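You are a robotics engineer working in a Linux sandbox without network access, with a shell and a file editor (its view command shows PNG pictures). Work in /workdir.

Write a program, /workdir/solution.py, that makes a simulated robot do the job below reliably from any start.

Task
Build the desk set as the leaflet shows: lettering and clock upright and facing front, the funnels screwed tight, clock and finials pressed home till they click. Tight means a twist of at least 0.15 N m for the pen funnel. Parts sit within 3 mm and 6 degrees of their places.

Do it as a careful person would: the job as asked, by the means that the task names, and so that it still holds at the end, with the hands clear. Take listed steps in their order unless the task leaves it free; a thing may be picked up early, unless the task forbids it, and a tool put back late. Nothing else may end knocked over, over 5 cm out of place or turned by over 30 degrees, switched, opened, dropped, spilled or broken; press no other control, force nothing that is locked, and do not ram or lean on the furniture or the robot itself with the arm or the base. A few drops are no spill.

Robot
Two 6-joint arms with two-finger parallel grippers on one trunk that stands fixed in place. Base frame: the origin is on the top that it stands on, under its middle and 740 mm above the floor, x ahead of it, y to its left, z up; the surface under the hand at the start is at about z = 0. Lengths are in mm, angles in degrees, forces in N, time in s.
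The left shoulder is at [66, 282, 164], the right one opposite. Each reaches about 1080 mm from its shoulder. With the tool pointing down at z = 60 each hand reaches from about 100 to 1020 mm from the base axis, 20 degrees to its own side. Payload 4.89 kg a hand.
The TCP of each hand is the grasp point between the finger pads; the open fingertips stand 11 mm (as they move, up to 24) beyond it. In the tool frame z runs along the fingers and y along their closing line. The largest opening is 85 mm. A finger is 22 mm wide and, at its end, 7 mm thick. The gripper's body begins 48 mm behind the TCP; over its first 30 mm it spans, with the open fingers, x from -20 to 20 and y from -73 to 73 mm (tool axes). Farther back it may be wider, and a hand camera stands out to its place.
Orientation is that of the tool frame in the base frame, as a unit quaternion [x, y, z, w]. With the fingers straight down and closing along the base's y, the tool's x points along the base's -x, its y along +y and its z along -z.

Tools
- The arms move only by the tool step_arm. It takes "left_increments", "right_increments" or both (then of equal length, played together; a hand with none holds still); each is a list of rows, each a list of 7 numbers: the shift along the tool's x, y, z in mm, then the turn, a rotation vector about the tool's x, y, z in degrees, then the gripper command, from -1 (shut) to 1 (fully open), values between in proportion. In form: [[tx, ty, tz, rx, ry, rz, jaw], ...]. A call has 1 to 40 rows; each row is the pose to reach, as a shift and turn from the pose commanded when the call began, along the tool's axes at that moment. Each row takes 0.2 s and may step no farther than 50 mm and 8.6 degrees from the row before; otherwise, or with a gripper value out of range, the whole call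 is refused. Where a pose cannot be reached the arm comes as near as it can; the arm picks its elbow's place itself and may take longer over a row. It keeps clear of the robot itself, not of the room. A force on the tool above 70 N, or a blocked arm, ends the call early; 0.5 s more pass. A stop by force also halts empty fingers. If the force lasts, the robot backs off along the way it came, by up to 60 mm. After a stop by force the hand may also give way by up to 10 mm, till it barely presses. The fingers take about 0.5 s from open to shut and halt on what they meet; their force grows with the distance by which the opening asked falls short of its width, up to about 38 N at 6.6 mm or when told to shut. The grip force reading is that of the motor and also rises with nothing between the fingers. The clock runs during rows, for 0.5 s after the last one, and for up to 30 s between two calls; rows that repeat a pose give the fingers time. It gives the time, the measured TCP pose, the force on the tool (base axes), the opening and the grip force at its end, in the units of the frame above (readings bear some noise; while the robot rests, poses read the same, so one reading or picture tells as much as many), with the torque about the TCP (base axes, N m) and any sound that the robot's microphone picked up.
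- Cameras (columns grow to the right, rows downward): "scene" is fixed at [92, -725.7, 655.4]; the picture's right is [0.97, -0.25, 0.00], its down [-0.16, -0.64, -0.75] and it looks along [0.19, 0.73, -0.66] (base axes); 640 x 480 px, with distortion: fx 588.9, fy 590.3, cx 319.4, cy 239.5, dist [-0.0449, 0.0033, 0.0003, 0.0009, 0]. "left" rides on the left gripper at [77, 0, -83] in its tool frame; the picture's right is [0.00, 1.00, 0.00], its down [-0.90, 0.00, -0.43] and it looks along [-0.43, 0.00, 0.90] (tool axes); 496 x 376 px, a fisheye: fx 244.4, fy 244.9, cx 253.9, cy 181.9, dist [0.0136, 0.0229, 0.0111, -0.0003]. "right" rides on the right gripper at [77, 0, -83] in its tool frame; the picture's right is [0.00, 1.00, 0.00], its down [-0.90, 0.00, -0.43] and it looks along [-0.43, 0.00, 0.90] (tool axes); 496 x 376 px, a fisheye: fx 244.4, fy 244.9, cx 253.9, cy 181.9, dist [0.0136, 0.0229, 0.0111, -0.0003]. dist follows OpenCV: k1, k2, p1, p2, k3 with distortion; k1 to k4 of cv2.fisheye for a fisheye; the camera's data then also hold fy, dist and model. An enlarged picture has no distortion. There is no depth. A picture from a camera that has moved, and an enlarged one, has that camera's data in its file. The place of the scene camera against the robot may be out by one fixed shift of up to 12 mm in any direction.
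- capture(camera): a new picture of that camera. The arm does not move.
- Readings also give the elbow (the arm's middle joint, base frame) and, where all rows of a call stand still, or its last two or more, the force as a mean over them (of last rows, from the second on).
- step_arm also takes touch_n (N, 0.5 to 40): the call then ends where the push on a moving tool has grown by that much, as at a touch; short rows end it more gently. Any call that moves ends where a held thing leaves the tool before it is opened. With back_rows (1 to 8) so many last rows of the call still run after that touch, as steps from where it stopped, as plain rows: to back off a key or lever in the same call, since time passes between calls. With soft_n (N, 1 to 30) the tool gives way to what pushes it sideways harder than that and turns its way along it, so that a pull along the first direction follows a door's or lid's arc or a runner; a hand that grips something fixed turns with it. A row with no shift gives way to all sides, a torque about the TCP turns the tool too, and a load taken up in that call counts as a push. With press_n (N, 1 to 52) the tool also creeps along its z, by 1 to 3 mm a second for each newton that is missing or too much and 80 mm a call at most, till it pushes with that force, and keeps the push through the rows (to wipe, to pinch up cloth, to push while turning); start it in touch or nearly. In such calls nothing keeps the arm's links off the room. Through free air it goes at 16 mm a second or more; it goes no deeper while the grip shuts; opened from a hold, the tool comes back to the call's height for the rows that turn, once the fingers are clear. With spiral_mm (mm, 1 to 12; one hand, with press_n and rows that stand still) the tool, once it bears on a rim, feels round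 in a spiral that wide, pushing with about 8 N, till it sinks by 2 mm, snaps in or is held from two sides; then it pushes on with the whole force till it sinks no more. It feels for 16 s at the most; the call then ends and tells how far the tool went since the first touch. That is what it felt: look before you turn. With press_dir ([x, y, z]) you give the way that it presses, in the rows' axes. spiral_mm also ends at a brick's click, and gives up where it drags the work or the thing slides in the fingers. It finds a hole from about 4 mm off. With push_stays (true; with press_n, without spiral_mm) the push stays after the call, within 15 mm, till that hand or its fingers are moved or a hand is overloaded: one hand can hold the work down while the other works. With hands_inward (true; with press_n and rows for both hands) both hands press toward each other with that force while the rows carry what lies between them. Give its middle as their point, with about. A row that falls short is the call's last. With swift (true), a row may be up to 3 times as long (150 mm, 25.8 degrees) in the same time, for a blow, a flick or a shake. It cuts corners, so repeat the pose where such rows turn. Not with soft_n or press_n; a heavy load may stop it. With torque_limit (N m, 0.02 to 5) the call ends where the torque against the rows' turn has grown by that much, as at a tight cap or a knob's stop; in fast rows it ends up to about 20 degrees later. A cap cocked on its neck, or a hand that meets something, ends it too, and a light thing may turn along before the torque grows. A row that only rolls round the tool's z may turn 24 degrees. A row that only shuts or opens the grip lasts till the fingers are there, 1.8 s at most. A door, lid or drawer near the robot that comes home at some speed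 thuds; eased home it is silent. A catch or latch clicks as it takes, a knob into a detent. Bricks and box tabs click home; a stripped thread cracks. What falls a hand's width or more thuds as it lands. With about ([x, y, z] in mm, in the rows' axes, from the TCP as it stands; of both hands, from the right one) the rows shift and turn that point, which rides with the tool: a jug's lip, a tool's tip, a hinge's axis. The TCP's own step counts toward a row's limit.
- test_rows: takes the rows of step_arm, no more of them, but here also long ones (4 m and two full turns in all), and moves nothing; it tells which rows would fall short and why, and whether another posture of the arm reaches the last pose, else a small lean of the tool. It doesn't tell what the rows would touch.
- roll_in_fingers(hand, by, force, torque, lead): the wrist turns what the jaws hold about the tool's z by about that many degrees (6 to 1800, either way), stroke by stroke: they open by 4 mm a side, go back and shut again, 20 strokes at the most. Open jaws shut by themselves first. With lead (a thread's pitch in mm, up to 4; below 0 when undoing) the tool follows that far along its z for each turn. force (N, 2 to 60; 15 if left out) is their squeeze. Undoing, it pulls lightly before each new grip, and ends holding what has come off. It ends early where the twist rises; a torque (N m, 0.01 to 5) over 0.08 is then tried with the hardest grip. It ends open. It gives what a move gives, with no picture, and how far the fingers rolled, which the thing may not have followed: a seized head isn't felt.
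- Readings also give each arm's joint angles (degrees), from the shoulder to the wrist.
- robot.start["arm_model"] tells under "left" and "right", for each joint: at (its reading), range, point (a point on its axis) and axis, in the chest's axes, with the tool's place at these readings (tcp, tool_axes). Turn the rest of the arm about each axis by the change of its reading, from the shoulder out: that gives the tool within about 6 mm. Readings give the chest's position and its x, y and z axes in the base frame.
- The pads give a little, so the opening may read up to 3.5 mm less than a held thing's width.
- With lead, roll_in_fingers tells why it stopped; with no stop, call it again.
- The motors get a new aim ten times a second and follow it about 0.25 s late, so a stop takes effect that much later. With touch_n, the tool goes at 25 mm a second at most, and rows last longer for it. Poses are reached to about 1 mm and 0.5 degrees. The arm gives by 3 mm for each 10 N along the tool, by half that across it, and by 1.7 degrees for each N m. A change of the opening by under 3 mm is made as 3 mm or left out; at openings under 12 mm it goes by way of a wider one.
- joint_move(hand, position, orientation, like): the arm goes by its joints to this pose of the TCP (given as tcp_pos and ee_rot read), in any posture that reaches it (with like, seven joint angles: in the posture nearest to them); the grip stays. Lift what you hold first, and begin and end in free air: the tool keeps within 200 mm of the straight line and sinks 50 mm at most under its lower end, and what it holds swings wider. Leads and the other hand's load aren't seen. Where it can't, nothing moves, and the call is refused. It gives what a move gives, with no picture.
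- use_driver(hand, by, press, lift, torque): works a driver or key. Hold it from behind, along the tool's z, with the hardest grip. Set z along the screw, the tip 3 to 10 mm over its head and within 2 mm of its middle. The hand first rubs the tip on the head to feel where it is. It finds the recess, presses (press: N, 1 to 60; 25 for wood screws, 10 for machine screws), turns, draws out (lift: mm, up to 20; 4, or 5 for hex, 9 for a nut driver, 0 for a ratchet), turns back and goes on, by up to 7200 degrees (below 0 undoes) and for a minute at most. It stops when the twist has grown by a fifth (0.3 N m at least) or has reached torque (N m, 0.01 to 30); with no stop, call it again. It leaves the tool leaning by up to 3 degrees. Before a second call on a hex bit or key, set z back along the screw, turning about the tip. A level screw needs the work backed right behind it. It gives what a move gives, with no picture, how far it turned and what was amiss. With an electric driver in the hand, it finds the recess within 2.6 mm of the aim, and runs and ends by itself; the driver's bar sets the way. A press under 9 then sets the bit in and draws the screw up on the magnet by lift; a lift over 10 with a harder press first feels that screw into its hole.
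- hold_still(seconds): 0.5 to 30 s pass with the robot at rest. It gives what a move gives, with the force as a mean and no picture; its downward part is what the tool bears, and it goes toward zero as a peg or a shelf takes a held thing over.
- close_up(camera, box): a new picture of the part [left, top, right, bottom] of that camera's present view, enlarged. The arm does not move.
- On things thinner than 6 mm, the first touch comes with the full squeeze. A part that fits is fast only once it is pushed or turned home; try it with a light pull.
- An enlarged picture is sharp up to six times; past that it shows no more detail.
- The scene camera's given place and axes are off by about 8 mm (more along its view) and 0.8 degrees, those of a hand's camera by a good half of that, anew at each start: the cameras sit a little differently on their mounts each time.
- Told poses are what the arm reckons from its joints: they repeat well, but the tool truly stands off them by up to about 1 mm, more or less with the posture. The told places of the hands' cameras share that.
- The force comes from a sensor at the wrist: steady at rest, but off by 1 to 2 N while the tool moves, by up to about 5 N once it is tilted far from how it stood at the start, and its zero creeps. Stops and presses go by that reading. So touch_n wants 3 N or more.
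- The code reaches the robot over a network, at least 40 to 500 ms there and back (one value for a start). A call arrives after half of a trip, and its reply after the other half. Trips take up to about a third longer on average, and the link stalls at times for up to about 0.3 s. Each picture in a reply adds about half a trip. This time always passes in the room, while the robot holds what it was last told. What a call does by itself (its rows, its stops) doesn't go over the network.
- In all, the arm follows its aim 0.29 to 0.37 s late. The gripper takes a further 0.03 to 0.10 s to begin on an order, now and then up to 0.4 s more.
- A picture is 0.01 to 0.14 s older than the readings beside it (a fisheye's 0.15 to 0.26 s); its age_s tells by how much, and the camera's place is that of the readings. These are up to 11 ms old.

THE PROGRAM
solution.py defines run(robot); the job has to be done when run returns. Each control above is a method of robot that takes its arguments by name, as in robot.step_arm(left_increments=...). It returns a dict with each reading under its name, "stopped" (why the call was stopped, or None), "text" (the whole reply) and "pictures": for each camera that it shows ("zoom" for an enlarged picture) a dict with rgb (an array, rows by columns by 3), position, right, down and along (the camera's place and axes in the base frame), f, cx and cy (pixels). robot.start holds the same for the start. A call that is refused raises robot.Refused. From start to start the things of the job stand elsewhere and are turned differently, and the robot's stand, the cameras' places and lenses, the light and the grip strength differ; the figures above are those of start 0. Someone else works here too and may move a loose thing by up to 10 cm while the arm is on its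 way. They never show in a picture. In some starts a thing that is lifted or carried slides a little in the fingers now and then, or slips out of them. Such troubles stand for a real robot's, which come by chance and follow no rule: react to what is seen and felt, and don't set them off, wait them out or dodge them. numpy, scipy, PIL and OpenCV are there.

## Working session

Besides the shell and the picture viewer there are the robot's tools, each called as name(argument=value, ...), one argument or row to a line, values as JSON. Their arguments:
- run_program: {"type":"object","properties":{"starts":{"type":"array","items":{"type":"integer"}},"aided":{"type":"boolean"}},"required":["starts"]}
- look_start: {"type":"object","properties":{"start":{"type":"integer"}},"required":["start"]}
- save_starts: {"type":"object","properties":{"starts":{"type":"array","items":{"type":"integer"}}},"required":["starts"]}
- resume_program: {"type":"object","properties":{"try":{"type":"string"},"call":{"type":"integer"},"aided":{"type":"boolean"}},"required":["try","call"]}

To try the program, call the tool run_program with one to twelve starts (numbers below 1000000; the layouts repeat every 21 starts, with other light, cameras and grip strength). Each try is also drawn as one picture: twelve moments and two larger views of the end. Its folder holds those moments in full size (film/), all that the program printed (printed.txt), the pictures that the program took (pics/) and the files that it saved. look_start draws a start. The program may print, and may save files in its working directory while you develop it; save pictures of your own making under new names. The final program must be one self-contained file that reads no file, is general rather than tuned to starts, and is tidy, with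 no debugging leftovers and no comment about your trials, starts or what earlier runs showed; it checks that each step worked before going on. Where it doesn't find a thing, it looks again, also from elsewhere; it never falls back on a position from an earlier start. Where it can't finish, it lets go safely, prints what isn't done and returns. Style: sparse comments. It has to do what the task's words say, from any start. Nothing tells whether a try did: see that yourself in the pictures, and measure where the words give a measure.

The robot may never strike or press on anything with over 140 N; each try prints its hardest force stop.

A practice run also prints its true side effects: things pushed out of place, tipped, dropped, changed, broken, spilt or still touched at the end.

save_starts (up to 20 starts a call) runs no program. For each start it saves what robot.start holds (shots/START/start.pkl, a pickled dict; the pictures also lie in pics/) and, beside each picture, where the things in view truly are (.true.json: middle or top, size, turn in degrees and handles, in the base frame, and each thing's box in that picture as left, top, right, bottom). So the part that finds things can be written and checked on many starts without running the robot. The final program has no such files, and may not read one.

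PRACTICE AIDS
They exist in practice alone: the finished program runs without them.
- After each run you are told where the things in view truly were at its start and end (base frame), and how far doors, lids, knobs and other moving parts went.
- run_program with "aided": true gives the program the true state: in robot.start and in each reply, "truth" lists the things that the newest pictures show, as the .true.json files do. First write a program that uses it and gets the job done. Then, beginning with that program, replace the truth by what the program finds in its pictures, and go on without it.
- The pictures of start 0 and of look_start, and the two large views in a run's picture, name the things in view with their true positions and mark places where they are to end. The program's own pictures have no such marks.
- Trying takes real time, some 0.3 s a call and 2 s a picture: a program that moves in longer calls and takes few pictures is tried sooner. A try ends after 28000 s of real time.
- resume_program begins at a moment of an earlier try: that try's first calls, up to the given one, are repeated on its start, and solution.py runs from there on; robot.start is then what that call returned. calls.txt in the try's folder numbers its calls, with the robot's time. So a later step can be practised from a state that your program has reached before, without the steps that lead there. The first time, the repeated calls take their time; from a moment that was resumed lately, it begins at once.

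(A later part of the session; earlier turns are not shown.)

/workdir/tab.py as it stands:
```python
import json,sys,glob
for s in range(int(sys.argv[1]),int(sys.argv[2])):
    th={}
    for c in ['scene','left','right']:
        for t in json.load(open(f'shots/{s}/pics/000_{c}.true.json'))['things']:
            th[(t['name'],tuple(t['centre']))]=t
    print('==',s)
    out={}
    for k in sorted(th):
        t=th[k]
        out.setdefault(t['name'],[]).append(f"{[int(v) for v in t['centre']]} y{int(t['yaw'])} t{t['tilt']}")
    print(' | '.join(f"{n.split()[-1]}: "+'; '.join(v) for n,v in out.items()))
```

View /workdir/pics/m0.png

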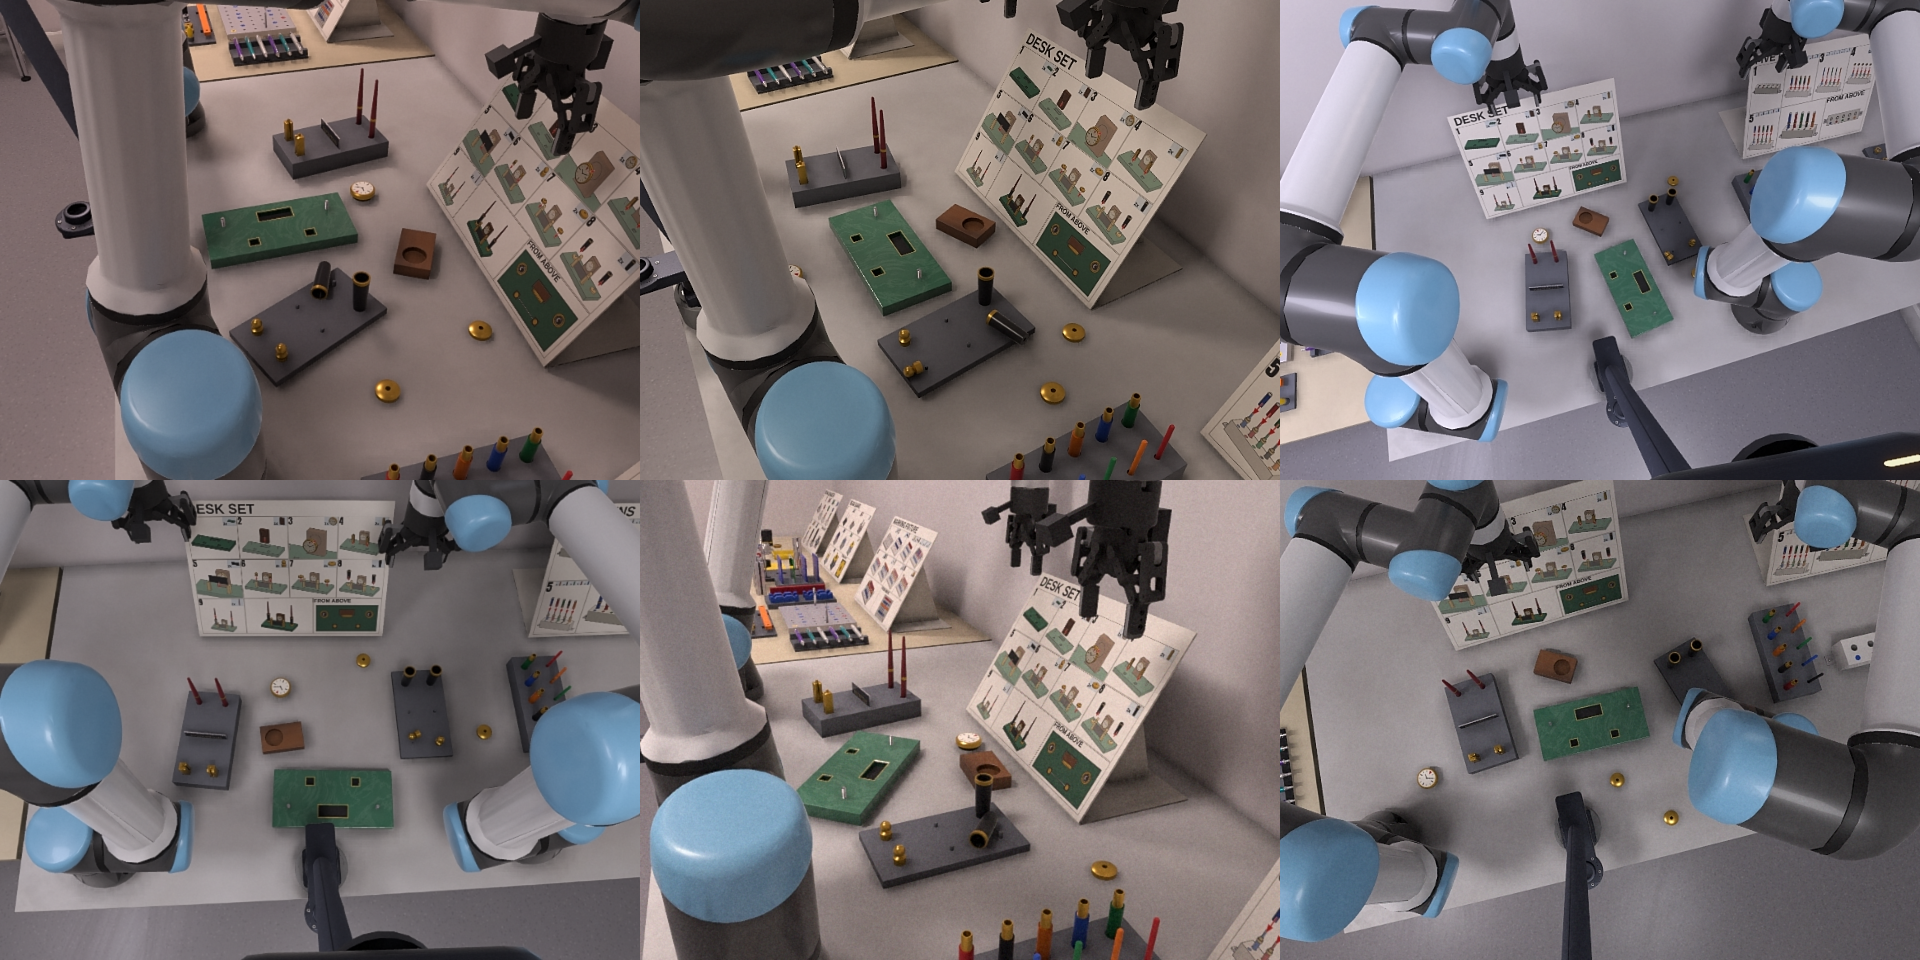

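View /workdir/pics/m6.png

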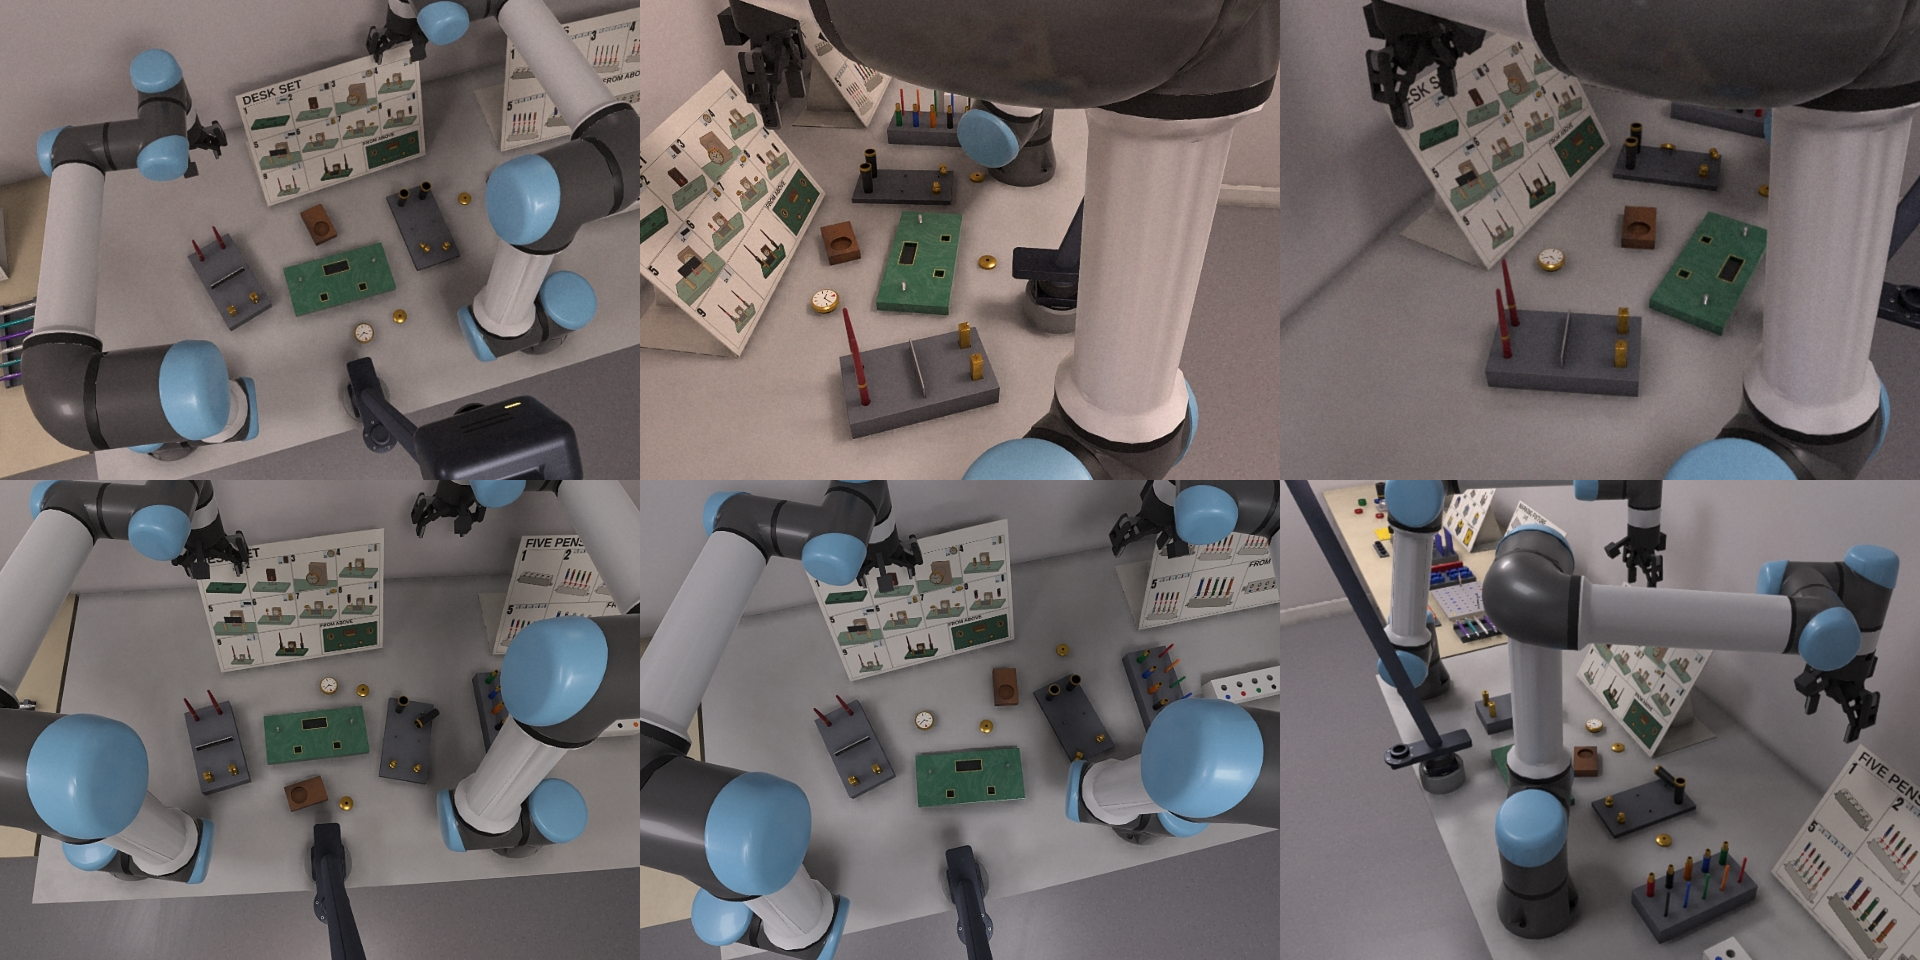

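View /workdir/pics/m12.png

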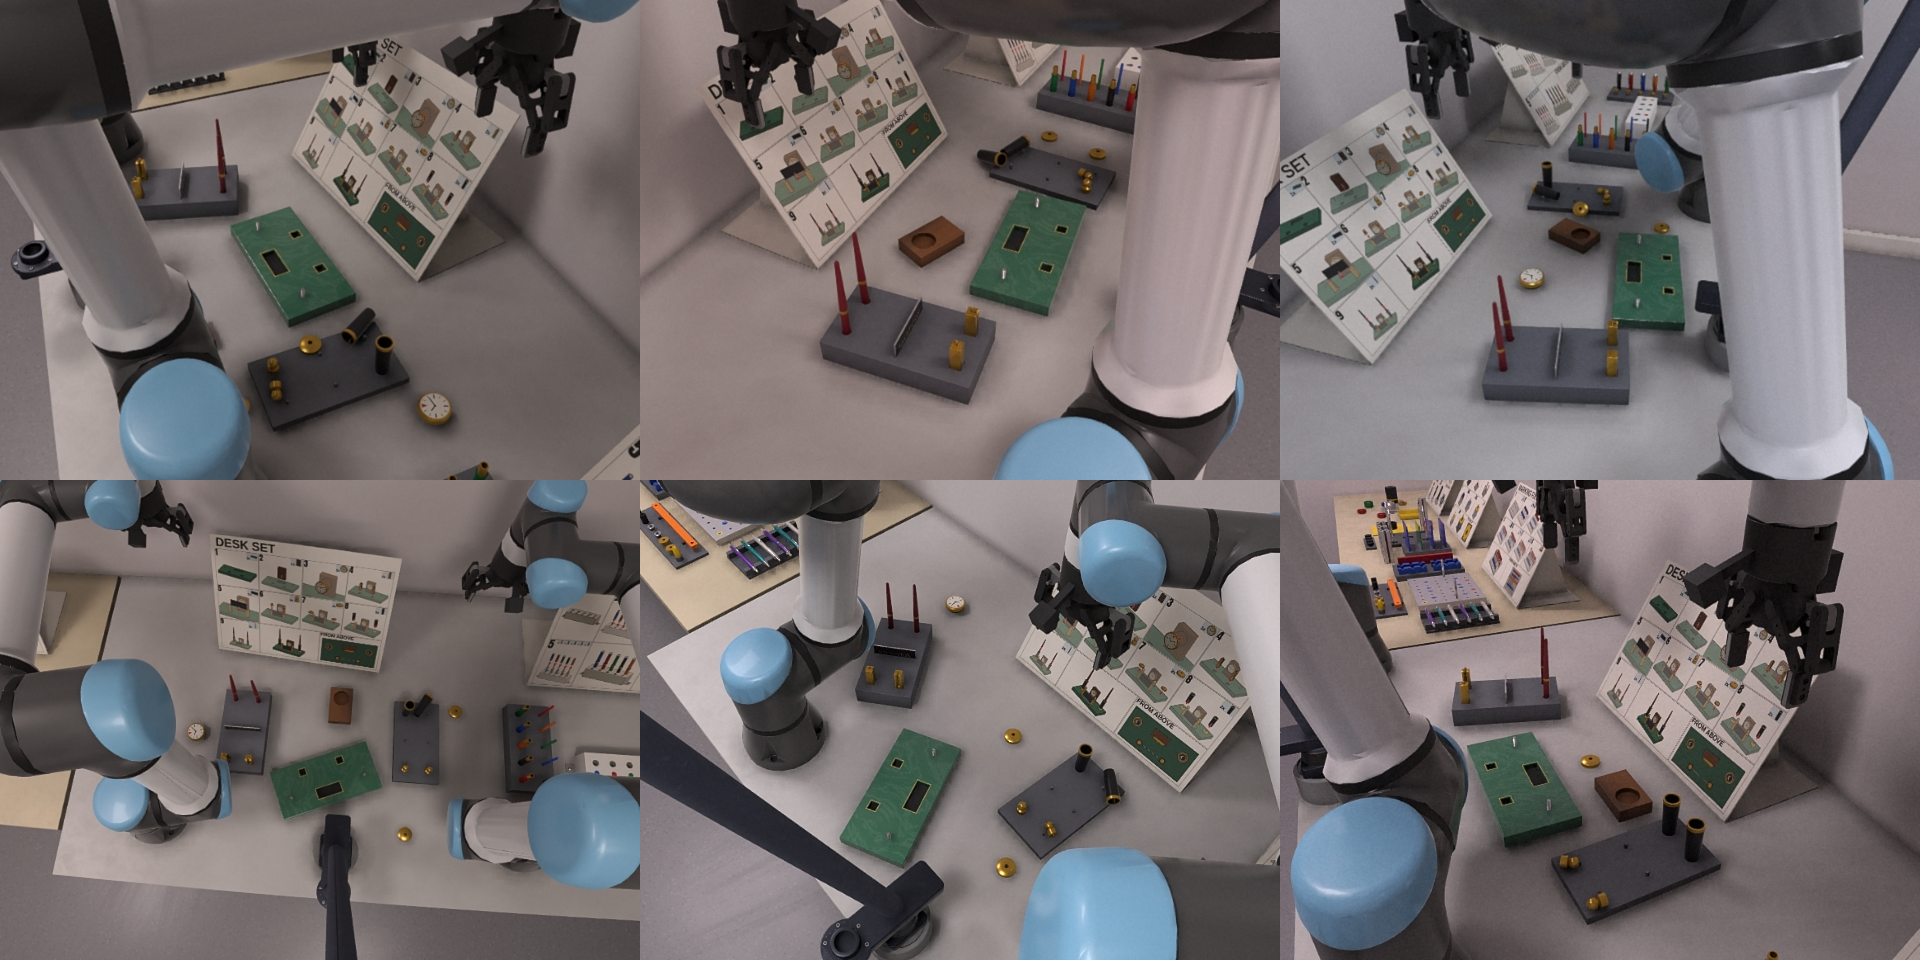

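```bash
cd /workdir; python3 - <<'E'
import pickle,numpy as np
np.set_printoptions(precision=2,suppress=True,linewidth=200)
for s in range(20):
    d=pickle.load(open(f'shots/{s}/start.pkl','rb'))
    p=d['pictures']['scene']; l=d['pictures']['left']
    print(s,p['position'],p['along'],p['f'],p['rgb'].shape,'|',l['f'],l['rgb'].shape,l.get('model'),d['left_tcp_pos'],d['right_tcp_pos'],d['chest position'],d['arm_model']['left']['point'][0],d['arm_model']['right']['point'][0])
E
```

```text
0 [  92.  -725.7  655.4] [ 0.19  0.73 -0.66] 588.9 (480, 640, 3) | 244.4 (376, 496, 3) fisheye [517.9, 306.4, 285.9] [538.8, -156.6, 253.6] [0.1, 0.0, 164.0] [60.0, 420.0, 0.0] [60.0, -420.0, 0.0]
1 [  14.8 -741.8  700.9] [ 0.36  0.66 -0.66] 613.0 (480, 640, 3) | 244.4 (376, 496, 3) fisheye [637.5, 252.9, 274.4] [509.8, -233.0, 350.8] [0.0, 0.1, 164.3] [60.0, 420.0, 0.0] [60.0, -420.0, 0.0]
2 [-59.3  40.4 999.5] [ 0.37 -0.1  -0.92] 387.3 (480, 640, 3) | 244.4 (376, 496, 3) fisheye [557.8, 61.5, 348.2] [521.3, -504.3, 335.6] [-0.0, 0.0, 164.0] [60.0, 420.0, 0.0] [60.0, -420.0, 0.0]
3 [ -70.4   19.2 1042.8] [ 0.35 -0.02 -0.94] 508.4 (480, 640, 3) | 244.4 (376, 496, 3) fisheye [589.2, 268.7, 273.2] [523.9, -200.4, 257.3] [-0.2, -0.1, 164.1] [60.0, 420.0, 0.0] [60.0, -420.0, 0.0]
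4 [  70.7 -854.   504.2] [ 0.34  0.85 -0.41] 613.0 (480, 640, 3) | 244.4 (376, 496, 3) fisheye [662.4, 273.8, 259.0] [490.5, -271.8, 306.1] [-0.0, 0.0, 164.0] [60.0, 420.0, 0.0] [60.0, -420.0, 0.0]
5 [  46.3  -67.6 1078. ] [ 0.17 -0.04 -0.99] 484.2 (480, 640, 3) | 244.4 (376, 496, 3) fisheye [474.3, 15.9, 289.4] [438.3, -499.6, 269.8] [0.1, -0.0, 163.9] [60.0, 420.0, 0.0] [60.0, -420.0, 0.0]
6 [ -79.1  100.4 1310.9] [ 0.34 -0.09 -0.94] 580.4 (480, 640, 3) | 244.4 (376, 496, 3) fisheye [516.4, 219.3, 289.2] [649.5, -255.9, 282.6] [-0.2, -0.1, 164.0] [60.0, 420.0, 0.0] [60.0, -420.0, 0.0]
7 [ 84.9 618.1 660.5] [ 0.07 -0.75 -0.65] 541.3 (480, 640, 3) | 244.4 (376, 496, 3) fisheye [387.6, -25.5, 328.7] [432.2, -427.1, 299.3] [-0.1, 0.1, 164.0] [60.0, 420.0, 0.0] [60.0, -420.0, 0.0]
8 [ 67.6 659.3 676.5] [ 0.32 -0.7  -0.64] 613.0 (480, 640, 3) | 244.4 (376, 496, 3) fisheye [548.0, 121.7, 311.6] [614.3, -501.7, 321.7] [-0.2, 0.0, 164.0] [60.0, 420.0, 0.0] [60.0, -420.0, 0.0]
9 [ -34.9   29.2 1007.1] [ 0.35 -0.02 -0.93] 438.0 (480, 640, 3) | 244.4 (376, 496, 3) fisheye [559.7, 198.6, 286.5] [653.3, -281.9, 271.7] [-0.1, -0.1, 164.0] [60.0, 420.0, 0.0] [60.0, -420.0, 0.0]
10 [  84.6   -4.6 1037.4] [ 0.25 -0.05 -0.97] 440.2 (480, 640, 3) | 244.4 (376, 496, 3) fisheye [600.1, 27.2, 263.5] [552.6, -471.2, 281.2] [0.0, -0.1, 164.2] [60.0, 420.0, 0.0] [60.0, -420.0, 0.0]
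11 [ -180.1 -1113.6   954.5] [ 0.38  0.72 -0.58] 613.0 (480, 640, 3) | 244.4 (376, 496, 3) fisheye [556.0, 75.1, 338.1] [565.7, -542.8, 327.5] [0.2, 0.1, 164.0] [60.0, 420.0, 0.0] [60.0, -420.0, 0.0]
12 [  59.2 -759.9  726.1] [ 0.28  0.68 -0.68] 613.0 (480, 640, 3) | 244.4 (376, 496, 3) fisheye [463.9, 100.4, 250.3] [489.0, -275.4, 344.9] [0.0, 0.1, 164.0] [60.0, 420.0, 0.0] [60.0, -420.0, 0.0]
13 [ 44.4 637.5 647. ] [ 0.36 -0.66 -0.66] 613.0 (480, 640, 3) | 244.4 (376, 496, 3) fisheye [540.6, 149.3, 274.0] [688.9, -320.0, 252.0] [0.1, 0.1, 164.1] [60.0, 420.0, 0.0] [60.0, -420.0, 0.0]
14 [ 82.2 568.3 606.2] [ 0.18 -0.79 -0.59] 508.6 (480, 640, 3) | 244.4 (376, 496, 3) fisheye [467.7, -82.7, 323.9] [368.4, -481.3, 264.0] [-0.1, -0.1, 164.1] [60.0, 420.0, 0.0] [60.0, -420.0, 0.0]
15 [ -18.1   14.5 1072.3] [ 0.3   0.02 -0.95] 453.3 (480, 640, 3) | 244.4 (376, 496, 3) fisheye [591.5, 405.9, 293.7] [512.5, -281.3, 271.8] [0.1, 0.0, 164.0] [60.0, 420.0, 0.0] [60.0, -420.0, 0.0]
16 [-106.5 -255.3  901.2] [ 0.39  0.45 -0.8 ] 584.6 (480, 640, 3) | 244.4 (376, 496, 3) fisheye [161.1, 801.5, 305.7] [384.5, 53.9, 317.5] [-0.0, 0.1, 164.1] [60.0, 420.0, 0.0] [60.0, -420.0, 0.0]
17 [ 103.7 -814.2  573.5] [ 0.34  0.77 -0.53] 559.9 (480, 640, 3) | 244.4 (376, 496, 3) fisheye [388.5, -14.6, 341.4] [452.9, -421.3, 314.1] [-0.2, -0.2, 163.9] [60.0, 420.0, 0.0] [60.0, -420.0, 0.0]
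18 [   1.6   -6.7 1057.6] [ 0.27 -0.21 -0.94] 389.2 (480, 640, 3) | 244.4 (376, 496, 3) fisheye [474.7, -15.2, 267.3] [326.8, -781.7, 328.1] [0.0, -0.1, 164.0] [60.0, 420.0, 0.0] [60.0, -420.0, 0.0]
19 [  72.7 -122.  1036.1] [ 0.15  0.01 -0.99] 504.4 (480, 640, 3) | 244.4 (376, 496, 3) fisheye [474.2, -24.3, 291.6] [438.1, -426.9, 293.9] [0.0, 0.1, 163.9] [60.0, 420.0, 0.0] [60.0, -420.0, 0.0]
```

```bash
cd /workdir; cat > solution.py <<'E'
import numpy as np, cv2
from scipy.spatial.transform import Rotation as Rot
def run(robot):
    # leaflet at 614,36 ; look with left camera square on
    r=robot.start
    R=Rot.from_quat([0,1,0,0])
    tilt=Rot.from_euler('y',-30,degrees=True)*R
    r=robot.joint_move(hand='left',position=[430,36,300],orientation=list(tilt.as_quat()))
    print(r['text'])
    r=robot.capture(camera='left')
    print(r['text'])
    for b in [[130,60,270,166],[250,60,390,166],[130,130,270,236],[250,130,390,236]]:
        r=robot.close_up(camera='left',box=b)
    print(r['text'], {k:v for k,v in r['pictures']['zoom'].items() if k!='rgb'}, r['pictures']['zoom']['rgb'].shape)
    for b in [[185,15,295,97],[290,15,400,97],[185,80,295,162],[290,80,400,162]]:
        r=robot.close_up(camera='scene',box=b)
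    print(r['text'], {k:v for k,v in r['pictures']['zoom'].items() if k!='rgb'}, r['pictures']['zoom']['rgb'].shape)
E
```

```text
(no output)
```

run_program(
  starts=[3],
  aided=true,
)

```text
start 3: the program ran to its end; ended at 3 s after 10 calls; force stops 0; side effects: none; picture: runs/003_start3/film.png
truly, at the start (base frame, mm): marble base middle [135.0, -31.0, 20.0], turned 86.0 degrees; brass rosette middle [448.0, -121.0, 5.0], turned 38.0 degrees; desk pen middle [350.0, 237.0, 81.0], turned -98.0 degrees; slotted pillar middle [202.0, 260.0, 51.0], turned -98.0 degrees; brass rosette middle [265.0, -367.0, 5.0], turned 14.0 degrees; desk pen middle [344.0, 183.0, 81.0], turned -98.0 degrees; slotted pillar middle [194.0, 204.0, 51.0], turned 172.0 degrees; engraved sign middle [272.0, 222.0, 41.0], turned -98.0 degrees; clock case middle [271.0, 67.0, 11.0], turned 5.0 degrees; pen funnel middle [384.0, -207.0, 42.0], turned -90.0 degrees; ball finial middle [259.0, -210.0, 19.0], turned 22.0 degrees; pen funnel middle [384.0, -263.0, 42.0], turned -90.0 degrees; ball finial middle [244.0, -263.0, 25.0], turned -90.0 degrees; clock insert middle [386.0, 68.0, 9.0], turned 61.0 degrees; desk set leaflet middle [614.0, 36.0, 133.0], turned -93.0 degrees; trim board middle [314.0, -235.0, 11.0], turned -90.0 degrees
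truly, at the end (base frame, mm): marble base middle [135.0, -31.0, 20.0], turned 86.0 degrees; brass rosette middle [448.0, -121.0, 5.0], turned 38.0 degrees; desk pen middle [350.0, 237.0, 81.0], turned -98.0 degrees; slotted pillar middle [202.0, 260.0, 51.0], turned -98.0 degrees; brass rosette middle [265.0, -367.0, 5.0], turned 14.0 degrees; desk pen middle [344.0, 183.0, 81.0], turned -98.0 degrees; slotted pillar middle [194.0, 204.0, 51.0], turned 172.0 degrees; engraved sign middle [272.0, 222.0, 41.0], turned -98.0 degrees; clock case middle [271.0, 67.0, 11.0], turned 5.0 degrees; pen funnel middle [384.0, -207.0, 42.0], turned -90.0 degrees; ball finial middle [259.0, -210.0, 19.0], turned 22.0 degrees; pen funnel middle [384.0, -263.0, 42.0], turned -90.0 degrees; ball finial middle [244.0, -263.0, 25.0], turned -90.0 degrees; clock insert middle [386.0, 68.0, 9.0], turned 61.0 degrees; desk set leaflet middle [614.0, 36.0, 133.0], turned -93.0 degrees; trim board middle [314.0, -235.0, 11.0], turned -90.0 degrees
t: 1.7
left_tcp_pos: [429.7, 35.9, 299.2]
left_ee_rot: [-0.003, 0.966, 0.002, 0.258]
left_force: [0.5, -0.2, 0.2]
left_wrist_torque: [0.02, 0.07, -0.02]
left_gripper_width: 85.2
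left_grasp_force: 0.0
left_joint angles: [40.1, -3.6, 0.0, 111.2, 131.3, 108.9, 36.4]
left_elbow: [35.2, 432.1, 587.9]
right_tcp_pos: [523.7, -200.4, 257.2]
right_ee_rot: [-0.001, 1.0, 0.0, 0.0]
right_force: [0.1, -0.1, 0.1]
right_wrist_torque: [0.02, 0.01, 0.01]
right_gripper_width: 85.2
right_grasp_force: 0.0
right_joint angles: [10.2, 1.8, 0.0, 101.4, 103.2, 90.0, 10.1]
right_elbow: [72.0, -411.2, 588.9]
chest position: [-0.3, -0.1, 164.1]
chest axes: [[1.0, 0.0, 0.0], [0.0, 1.0, 0.0], [0.0, 0.0, 1.0]]
taken
3.15 times; it has an f, cx and cy of its own {'position': array([322.3,  34.8, 332.8]), 'right': array([-5.4e-03,  1.0e+00,  9.0e-04]), 'down': array([0.5691, 0.0024, 0.8222]), 'along': array([ 0.8222,  0.0049, -0.5691]), 'f': 769.7, 'cx': 12.4, 'cy': 243.7, 'age_s': 0.182} (496, 496, 3)
5.79 times; it has an f, cx and cy of its own {'position': array([ -70.4,   19.2, 1042.8]), 'right': array([-0.0495, -0.9988,  0.    ]), 'down': array([-0.9368,  0.0465, -0.3469]), 'along': array([ 0.3464, -0.0172, -0.9379]), 'f': 2943.8, 'cx': 171.0, 'cy': 927.2, 'age_s': 0.05} (480, 640, 3)
```

```bash
cd /workdir; ls runs/003_start3 runs/003_start3/pics; cat runs/003_start3/calls.txt; python3 - <<'E'
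import cv2,numpy as np,glob
f=sorted(glob.glob('runs/003_start3/pics/*zoom*.png'));print(f)
ims=[cv2.imread(x) for x in f]
cv2.imwrite('pics/a.png',np.vstack([np.hstack(ims[:2]),np.hstack(ims[2:4])]))
cv2.imwrite('pics/b.png',np.vstack([np.hstack(ims[4:6]),np.hstack(ims[6:8])]))
E
```

```text
runs/003_start3:
calls.txt
film
film.png
pics
printed.txt
solution.py

runs/003_start3/pics:
000_left.json
000_left.png
000_right.json
000_right.png
000_scene.json
000_scene.png
002_left.json
002_left.png
003_zoom.json
003_zoom.png
004_zoom.json
004_zoom.png
005_zoom.json
005_zoom.png
006_zoom.json
006_zoom.png
007_zoom.json
007_zoom.png
008_zoom.json
008_zoom.png
009_zoom.json
009_zoom.png
010_zoom.json
010_zoom.png
1 1.7 s joint_move
2 1.8 s capture
3 1.8 s close_up
4 1.9 s close_up
5 2.0 s close_up
6 2.1 s close_up
7 2.2 s close_up
8 2.3 s close_up
9 2.4 s close_up
10 2.5 s close_up
['runs/003_start3/pics/003_zoom.png', 'runs/003_start3/pics/004_zoom.png', 'runs/003_start3/pics/005_zoom.png', 'runs/003_start3/pics/006_zoom.png', 'runs/003_start3/pics/007_zoom.png', 'runs/003_start3/pics/008_zoom.png', 'runs/003_start3/pics/009_zoom.png', 'runs/003_start3/pics/010_zoom.png']
```

View /workdir/pics/a.png

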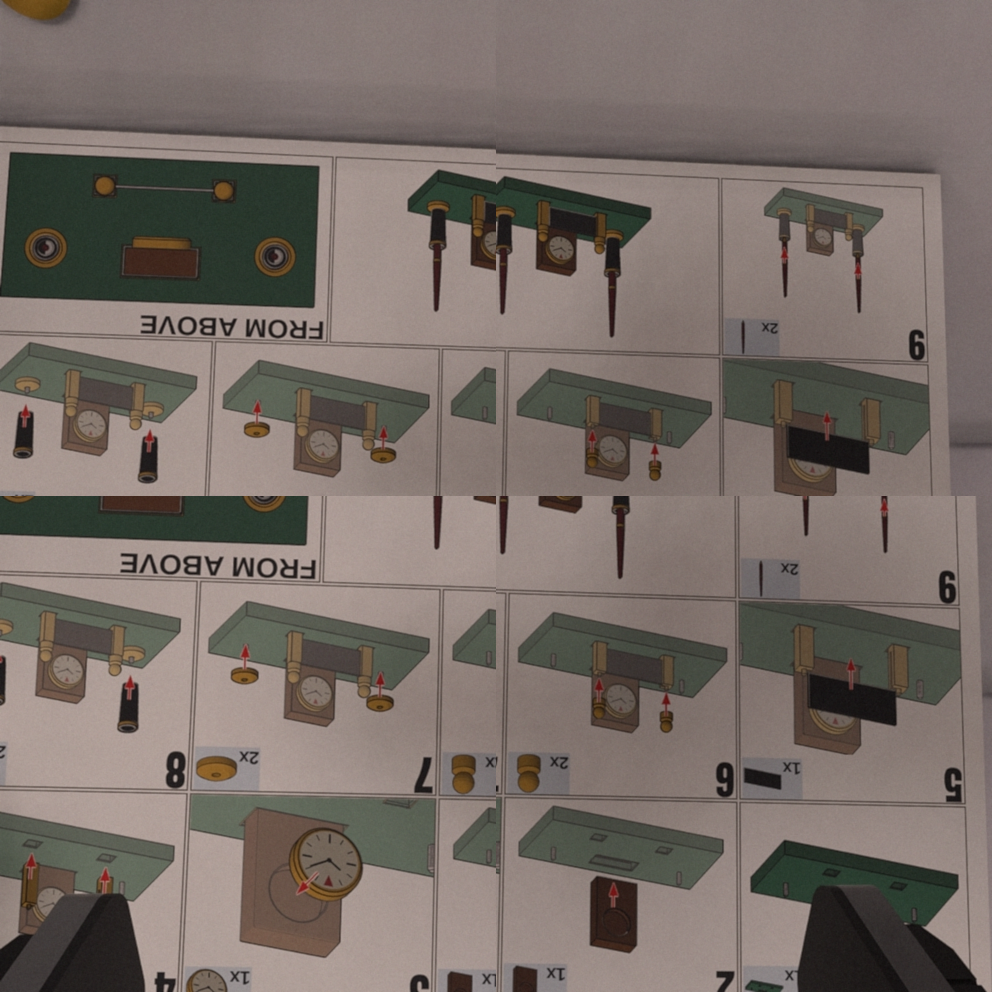

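View /workdir/pics/b.png

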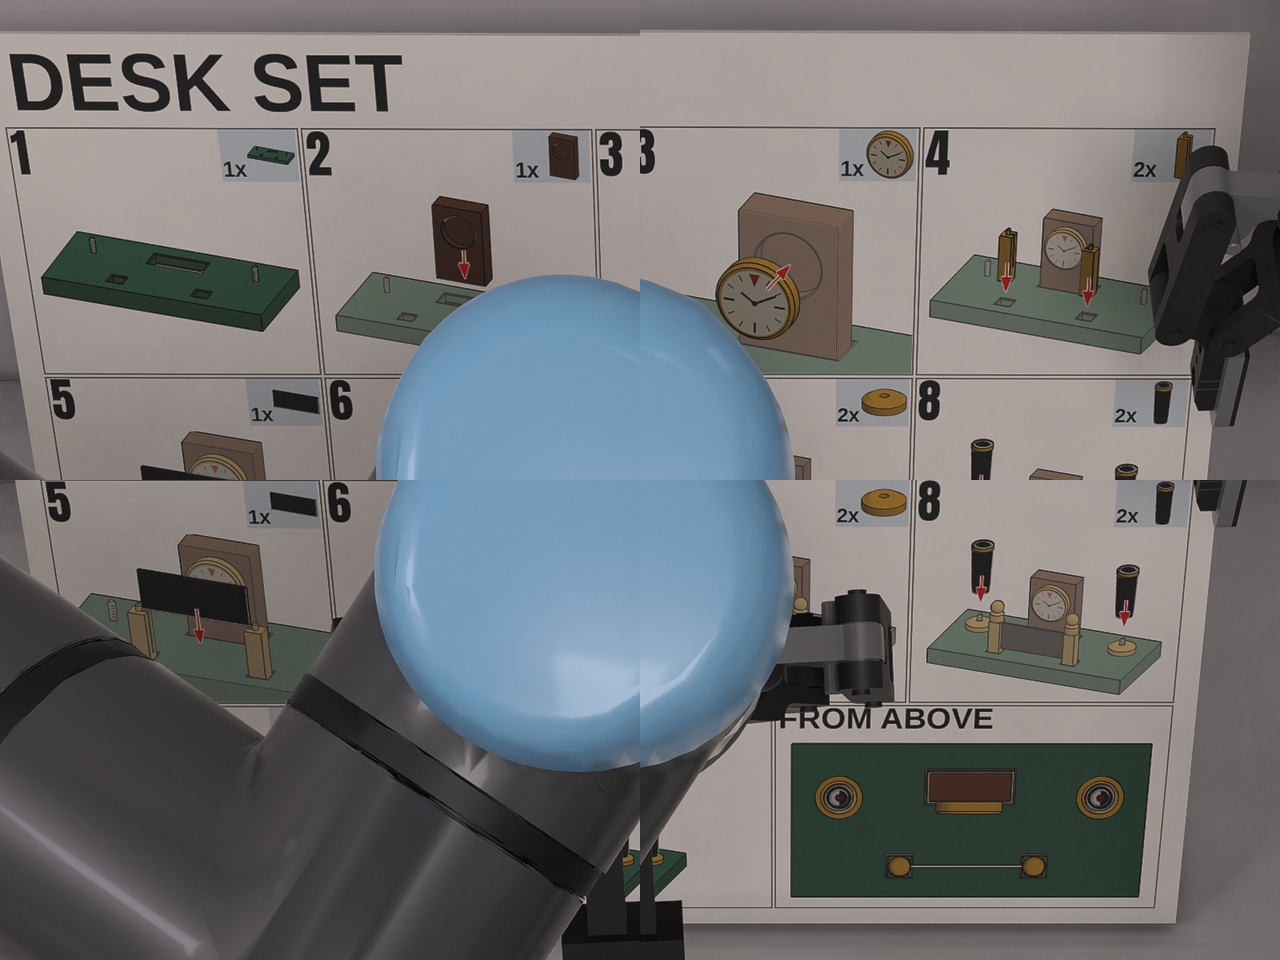

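View /workdir/runs/003_start3/film.png

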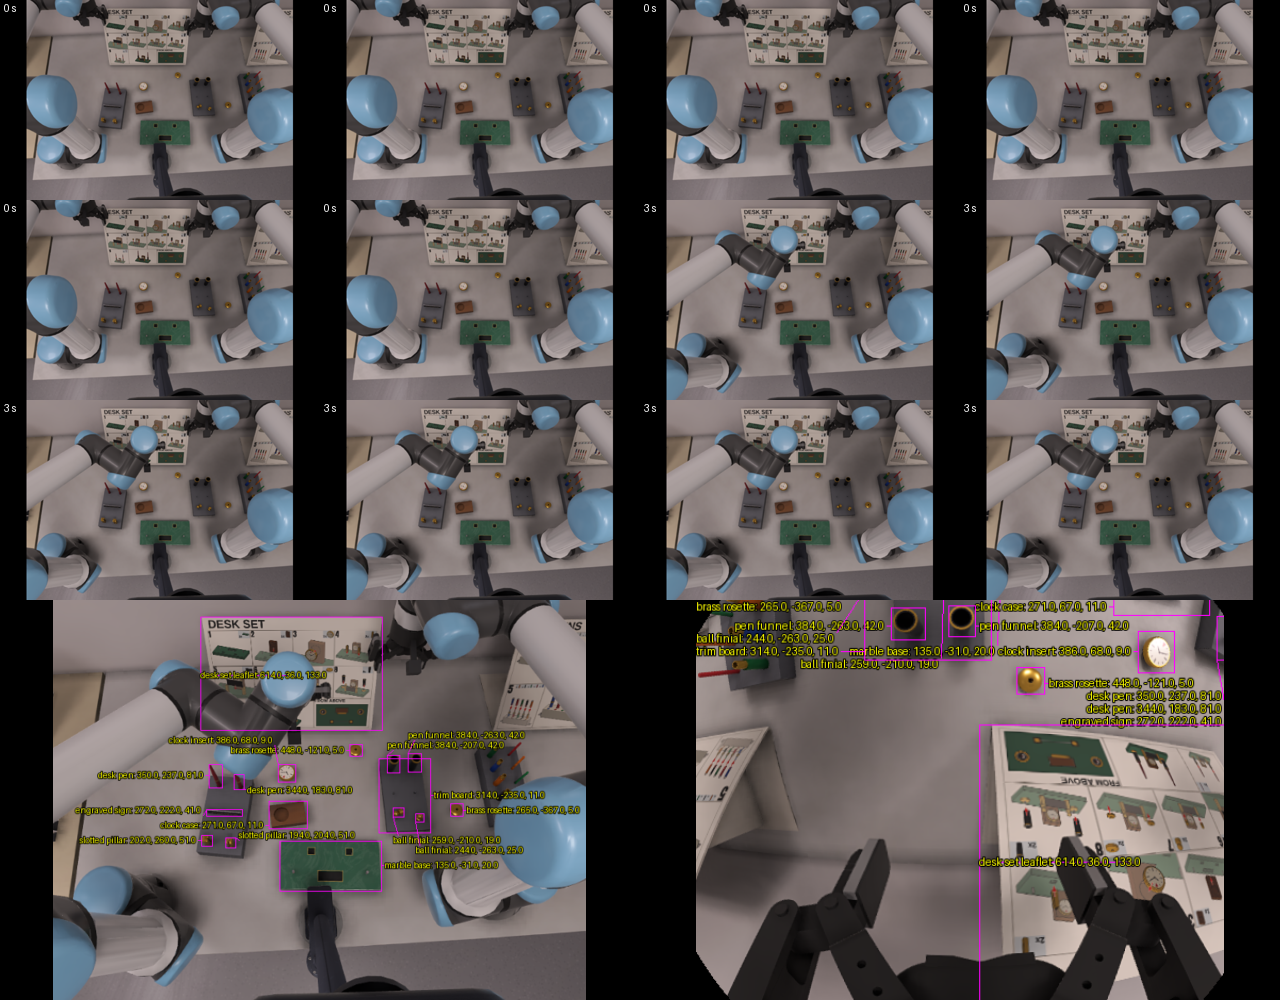

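```bash
mkdir -p /workdir/dev; cd /workdir
cat > dev/x1.py <<'E'
import numpy as np, cv2, time, pickle
from scipy.spatial.transform import Rotation as Rot
CAM_P=np.array([77,0,-83.]); 
def nrm(v): v=np.array(v,float); return v/np.linalg.norm(v)
class X:
    def __init__(s,robot):
        s.robot=robot; s.r=robot.start; s.saved={}
    def pose(s,h): return np.array(s.r[h+'_tcp_pos']),Rot.from_quat(s.r[h+'_ee_rot'])
    def go(s,h,p,R,jaw=1,**kw):
        p0,R0=s.pose(h); d=R0.inv().apply(np.array(p)-p0); w=np.degrees((R0.inv()*R).as_rotvec())
        n=max(1,int(np.ceil(max(np.linalg.norm(d)/45,np.linalg.norm(w)/8))))
        rows=[[*(d*k/n),*(w*k/n),jaw] for k in range(1,n+1)]
        t=time.time()
        s.r=s.robot.step_arm(**{h+'_increments':rows},**kw)
        p1,R1=s.pose(h)
        print('go',h,np.round(p,1),'err',np.round(p1-p,2),np.round(np.degrees((R1*R.inv()).as_rotvec()),2),s.r['stopped'],list(s.r['pictures']),round(time.time()-t,1),s.r[h+'_joint angles'])
    def view(s,h,target,az,el,dist):
        # camera looks at target from azimuth az, elevation el
        az,el=np.radians([az,el]); al=-np.array([np.cos(el)*np.cos(az),np.cos(el)*np.sin(az),np.sin(el)])
        right=nrm(np.cross([0,0,1],-al))*-1; down=np.cross(al,right)
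        Rc=np.c_[right,down,al]; Ct=np.c_[[0,1,0],[-.9032,0,-.4293],[-.4293,0,.9032]]
        R=Rot.from_matrix(Rc@Ct.T); p=np.array(target)-al*dist-R.apply(CAM_P)
        s.go(h,p,R)
    def zoom(s,h,target,size,name):
        p,R=s.pose(h); Ct=np.c_[[0,1,0],[-.9032,0,-.4293],[-.4293,0,.9032]]
        c=Ct.T@(R.inv().apply(np.array(target)-p)-CAM_P); th=np.arctan2(np.hypot(c[0],c[1]),c[2])
        uv=np.array([253.9,181.9])+244.4*th*c[:2]/np.hypot(c[0],c[1]); k=max(244.4*size/2/np.linalg.norm(c),20)
        box=[int(max(0,uv[0]-k)),int(max(0,uv[1]-k)),int(min(496,uv[0]+k)),int(min(376,uv[1]+k))]
        t=time.time()
        r=s.robot.close_up(camera=h,box=box); z=r['pictures']['zoom']; print(name,box,r['text'],z['f'],z['cx'],z['cy'],z['rgb'].shape,round(time.time()-t,1))
        s.saved[name]=z
def down(yaw): return Rot.from_euler('z',yaw,degrees=True)*Rot.from_quat([0,1,0,0])
def run(robot):
    x=X(robot)
    print(robot.start['truth'] if 'truth' in robot.start else None)
    x.go('right',[450,-420,330],down(0))
    print(x.r['text']); print(x.r.keys())
    for nm,yaw,p in [('a',0,[150,232,130]),('b',90,[198,180,130]),('c',-90,[198,285,130])]:
        x.go('left',[p[0],p[1],260],down(yaw)); x.go('left',p,down(yaw))
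        x.zoom('left',[202,260,62],70,'pil1'+nm); x.zoom('left',[194,204,62],70,'pil2'+nm); x.zoom('left',[272,222,45],110,'sign'+nm)
        x.go('left',[p[0],p[1],260],down(yaw))
    x.go('left',[300,222,220],down(0)); x.zoom('left',[347,210,80],200,'pens')
    x.go('left',[300,68,220],down(0))
    x.go('left',[290,68,80],down(0)); x.zoom('left',[271,67,22],120,'case')
    x.go('left',[405,68,70],down(0)); x.zoom('left',[386,68,10],70,'clock')
    x.go('left',[420,68,35],down(0)); x.zoom('left',[386,68,10],70,'clock2')
    x.go('left',[290,68,120],down(0))
    x.go('left',[200,-31,120],down(0)); x.zoom('left',[135,-31,20],260,'base'); x.zoom('left',[110,-31,20],90,'base2'); x.zoom('left',[165,14,20],50,'base3');x.zoom('left',[115,60,25],50,'base4')
    x.go('left',[450,300,300],down(0))
    x.go('right',[330,-235,200],down(0)); x.zoom('right',[314,-235,10],220,'board')
    x.go('right',[270,-235,60],down(0)); x.zoom('right',[259,-210,19],45,'finl'); x.zoom('right',[244,-263,25],45,'fin')
    x.go('right',[270,-235,130],down(0)); x.go('right',[400,-235,120],down(0));x.zoom('right',[384,-207,42],80,'fun')
    x.go('right',[440,-121,120],down(0));x.go('right',[440,-121,40],down(0));x.zoom('right',[448,-121,5],50,'ros');x.zoom('right',[384,-207,42],90,'fun2')
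    pickle.dump(x.saved,open('x1.pkl','wb'))
E
cp dev/x1.py solution.py
```

```text
(no output)
```

run_program(
  starts=[3],
)

```text
start 3: the program ran to its end; ended at 46 s after 47 calls; force stops 0; side effects: none; picture: runs/004_start3/film.png
truly, at the start (base frame, mm): marble base middle [135.0, -31.0, 20.0], turned 86.0 degrees; brass rosette middle [448.0, -121.0, 5.0], turned 38.0 degrees; desk pen middle [350.0, 237.0, 81.0], turned -98.0 degrees; slotted pillar middle [202.0, 260.0, 51.0], turned -98.0 degrees; brass rosette middle [265.0, -367.0, 5.0], turned 14.0 degrees; desk pen middle [344.0, 183.0, 81.0], turned -98.0 degrees; slotted pillar middle [194.0, 204.0, 51.0], turned 172.0 degrees; engraved sign middle [272.0, 222.0, 41.0], turned -98.0 degrees; clock case middle [271.0, 67.0, 11.0], turned 5.0 degrees; pen funnel middle [384.0, -207.0, 42.0], turned -90.0 degrees; ball finial middle [259.0, -210.0, 19.0], turned 22.0 degrees; pen funnel middle [384.0, -263.0, 42.0], turned -90.0 degrees; ball finial middle [244.0, -263.0, 25.0], turned -90.0 degrees; clock insert middle [386.0, 68.0, 9.0], turned 61.0 degrees; desk set leaflet middle [614.0, 36.0, 133.0], turned -93.0 degrees; trim board middle [314.0, -235.0, 11.0], turned -90.0 degrees
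truly, at the end (base frame, mm): marble base middle [135.0, -31.0, 20.0], turned 86.0 degrees; brass rosette middle [448.0, -121.0, 5.0], turned 38.0 degrees; desk pen middle [350.0, 237.0, 81.0], turned -98.0 degrees; slotted pillar middle [202.0, 260.0, 51.0], turned -98.0 degrees; brass rosette middle [265.0, -367.0, 5.0], turned 14.0 degrees; desk pen middle [344.0, 183.0, 81.0], turned -98.0 degrees; slotted pillar middle [194.0, 204.0, 51.0], turned 172.0 degrees; engraved sign middle [272.0, 222.0, 41.0], turned -98.0 degrees; clock case middle [271.0, 67.0, 11.0], turned 5.0 degrees; pen funnel middle [384.0, -207.0, 42.0], turned -90.0 degrees; ball finial middle [259.0, -210.0, 19.0], turned 22.0 degrees; pen funnel middle [384.0, -263.0, 42.0], turned -90.0 degrees; ball finial middle [244.0, -263.0, 25.0], turned -90.0 degrees; clock insert middle [386.0, 68.0, 9.0], turned 61.0 degrees; trim board middle [314.0, -235.0, 11.0], turned -90.0 degrees; desk set leaflet middle [614.0, 36.0, 133.0], turned -93.0 degrees
 89.9, 29.8]
clock [198, 111, 309, 222] 4.28 times; it has an f, cx and cy of its own 1045.7 249.7 318.3 (496, 496, 3) 0.6
go left [420  68  35] err [0.6 0.1 0.7] [ 0.34  0.34 -0.34] None [] 0.4 [29.0, 17.2, 0.0, 120.8, 137.6, 90.1, 28.6]
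clock2 [179, 91, 326, 237] 3.13 times; it has an f, cx and cy of its own 764.9 252.9 310.9 (496, 496, 3) 0.7
go left [290  68 120] err [-1.3  0.  -1.5] [-0.23 -0.46  0.23] None [] 0.6 [38.4, -3.0, 0.0, 128.7, 126.1, 90.1, 38.6]
go left [200 -31 120] err [-0.3  0.1  0. ] [ 0.34  0.   -0.23] None [] 0.5 [56.4, 4.5, 0.0, 120.6, 124.9, 90.2, 56.2]
base [79, 0, 425, 263] 0.98 times; it has an f, cx and cy of its own 239.8 251.6 329.3 (496, 496, 3) 0.6
base2 [192, 0, 312, 116] 3.15 times; it has an f, cx and cy of its own 771.0 255.5 708.0 (496, 496, 3) 0.5
base3 [279, 97, 342, 161] 6.99 times; it has an f, cx and cy of its own 1707.2 -174.6 642.2 (496, 496, 3) 0.4
base4 [341, 40, 402, 102] 5.22 times; it has an f, cx and cy of its own 1274.8 -491.0 944.0 (496, 496, 3) 0.5
go left [450 300 300] err [ 0.2  1.3 -2.5] [-0.57  0.23  0.23] None [] 1.1 [-2.6, -14.3, 0.0, 109.6, 95.0, 89.4, -2.4]
go right [ 330 -235  200] err [ 0.  -0.2 -0.2] [-0.23  0.    0.  ] None [] 1.0 [10.3, -24.8, 0.0, 130.7, 106.0, 90.2, 10.3]
board [158, 31, 350, 223] 2.15 times; it has an f, cx and cy of its own 526.2 247.5 395.6 (496, 496, 3) 0.5
go right [ 270 -235   60] err [0.3 0.7 0.6] [0. 0. 0.] None [] 0.7 [12.9, -20.2, 0.0, 151.7, 131.5, 90.0, 12.9]
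finl [257, 153, 334, 230] 6.13 times; it has an f, cx and cy of its own 1499.1 -19.3 185.4 (496, 496, 3) 0.5
fin [158, 130, 241, 213] 5.54 times; it has an f, cx and cy of its own 1354.8 567.1 310.0 (496, 496, 3) 0.5
go right [ 270 -235  130] err [-0.2 -0.3 -0.2] [ 0.11 -0.11  0.  ] None [] 0.5 [12.7, -30.1, 0.0, 144.2, 114.2, 90.0, 12.7]
go right [ 400 -235  120] err [ 0.4  0.3 -0.8] [0.   0.23 0.11] None [] 0.5 [8.3, -7.8, 0.0, 132.5, 124.5, 90.0, 8.2]
fun [236, 106, 349, 218] 4.08 times; it has an f, cx and cy of its own 996.3 75.1 337.8 (496, 496, 3) 0.7
go right [ 440 -121  120] err [0.2 0.1 1.2] [-0.23  0.    0.  ] None [] 0.6 [22.2, 5.8, 0.0, 118.9, 124.6, 90.2, 22.1]
go right [ 440 -121   40] err [-0.1  0.5 -0.1] [ 0.34 -0.11  0.  ] None [] 0.5 [22.0, 14.3, 0.0, 124.4, 138.9, 89.7, 22.0]
ros [210, 184, 294, 268] 5.62 times; it has an f, cx and cy of its own 1374.0 259.4 -12.1 (496, 496, 3) 0.5
fun2 [0, 54, 147, 238] 1.63 times; it has an f, cx and cy of its own 398.7 682.9 350.7 (496, 496, 3) 0.5
```

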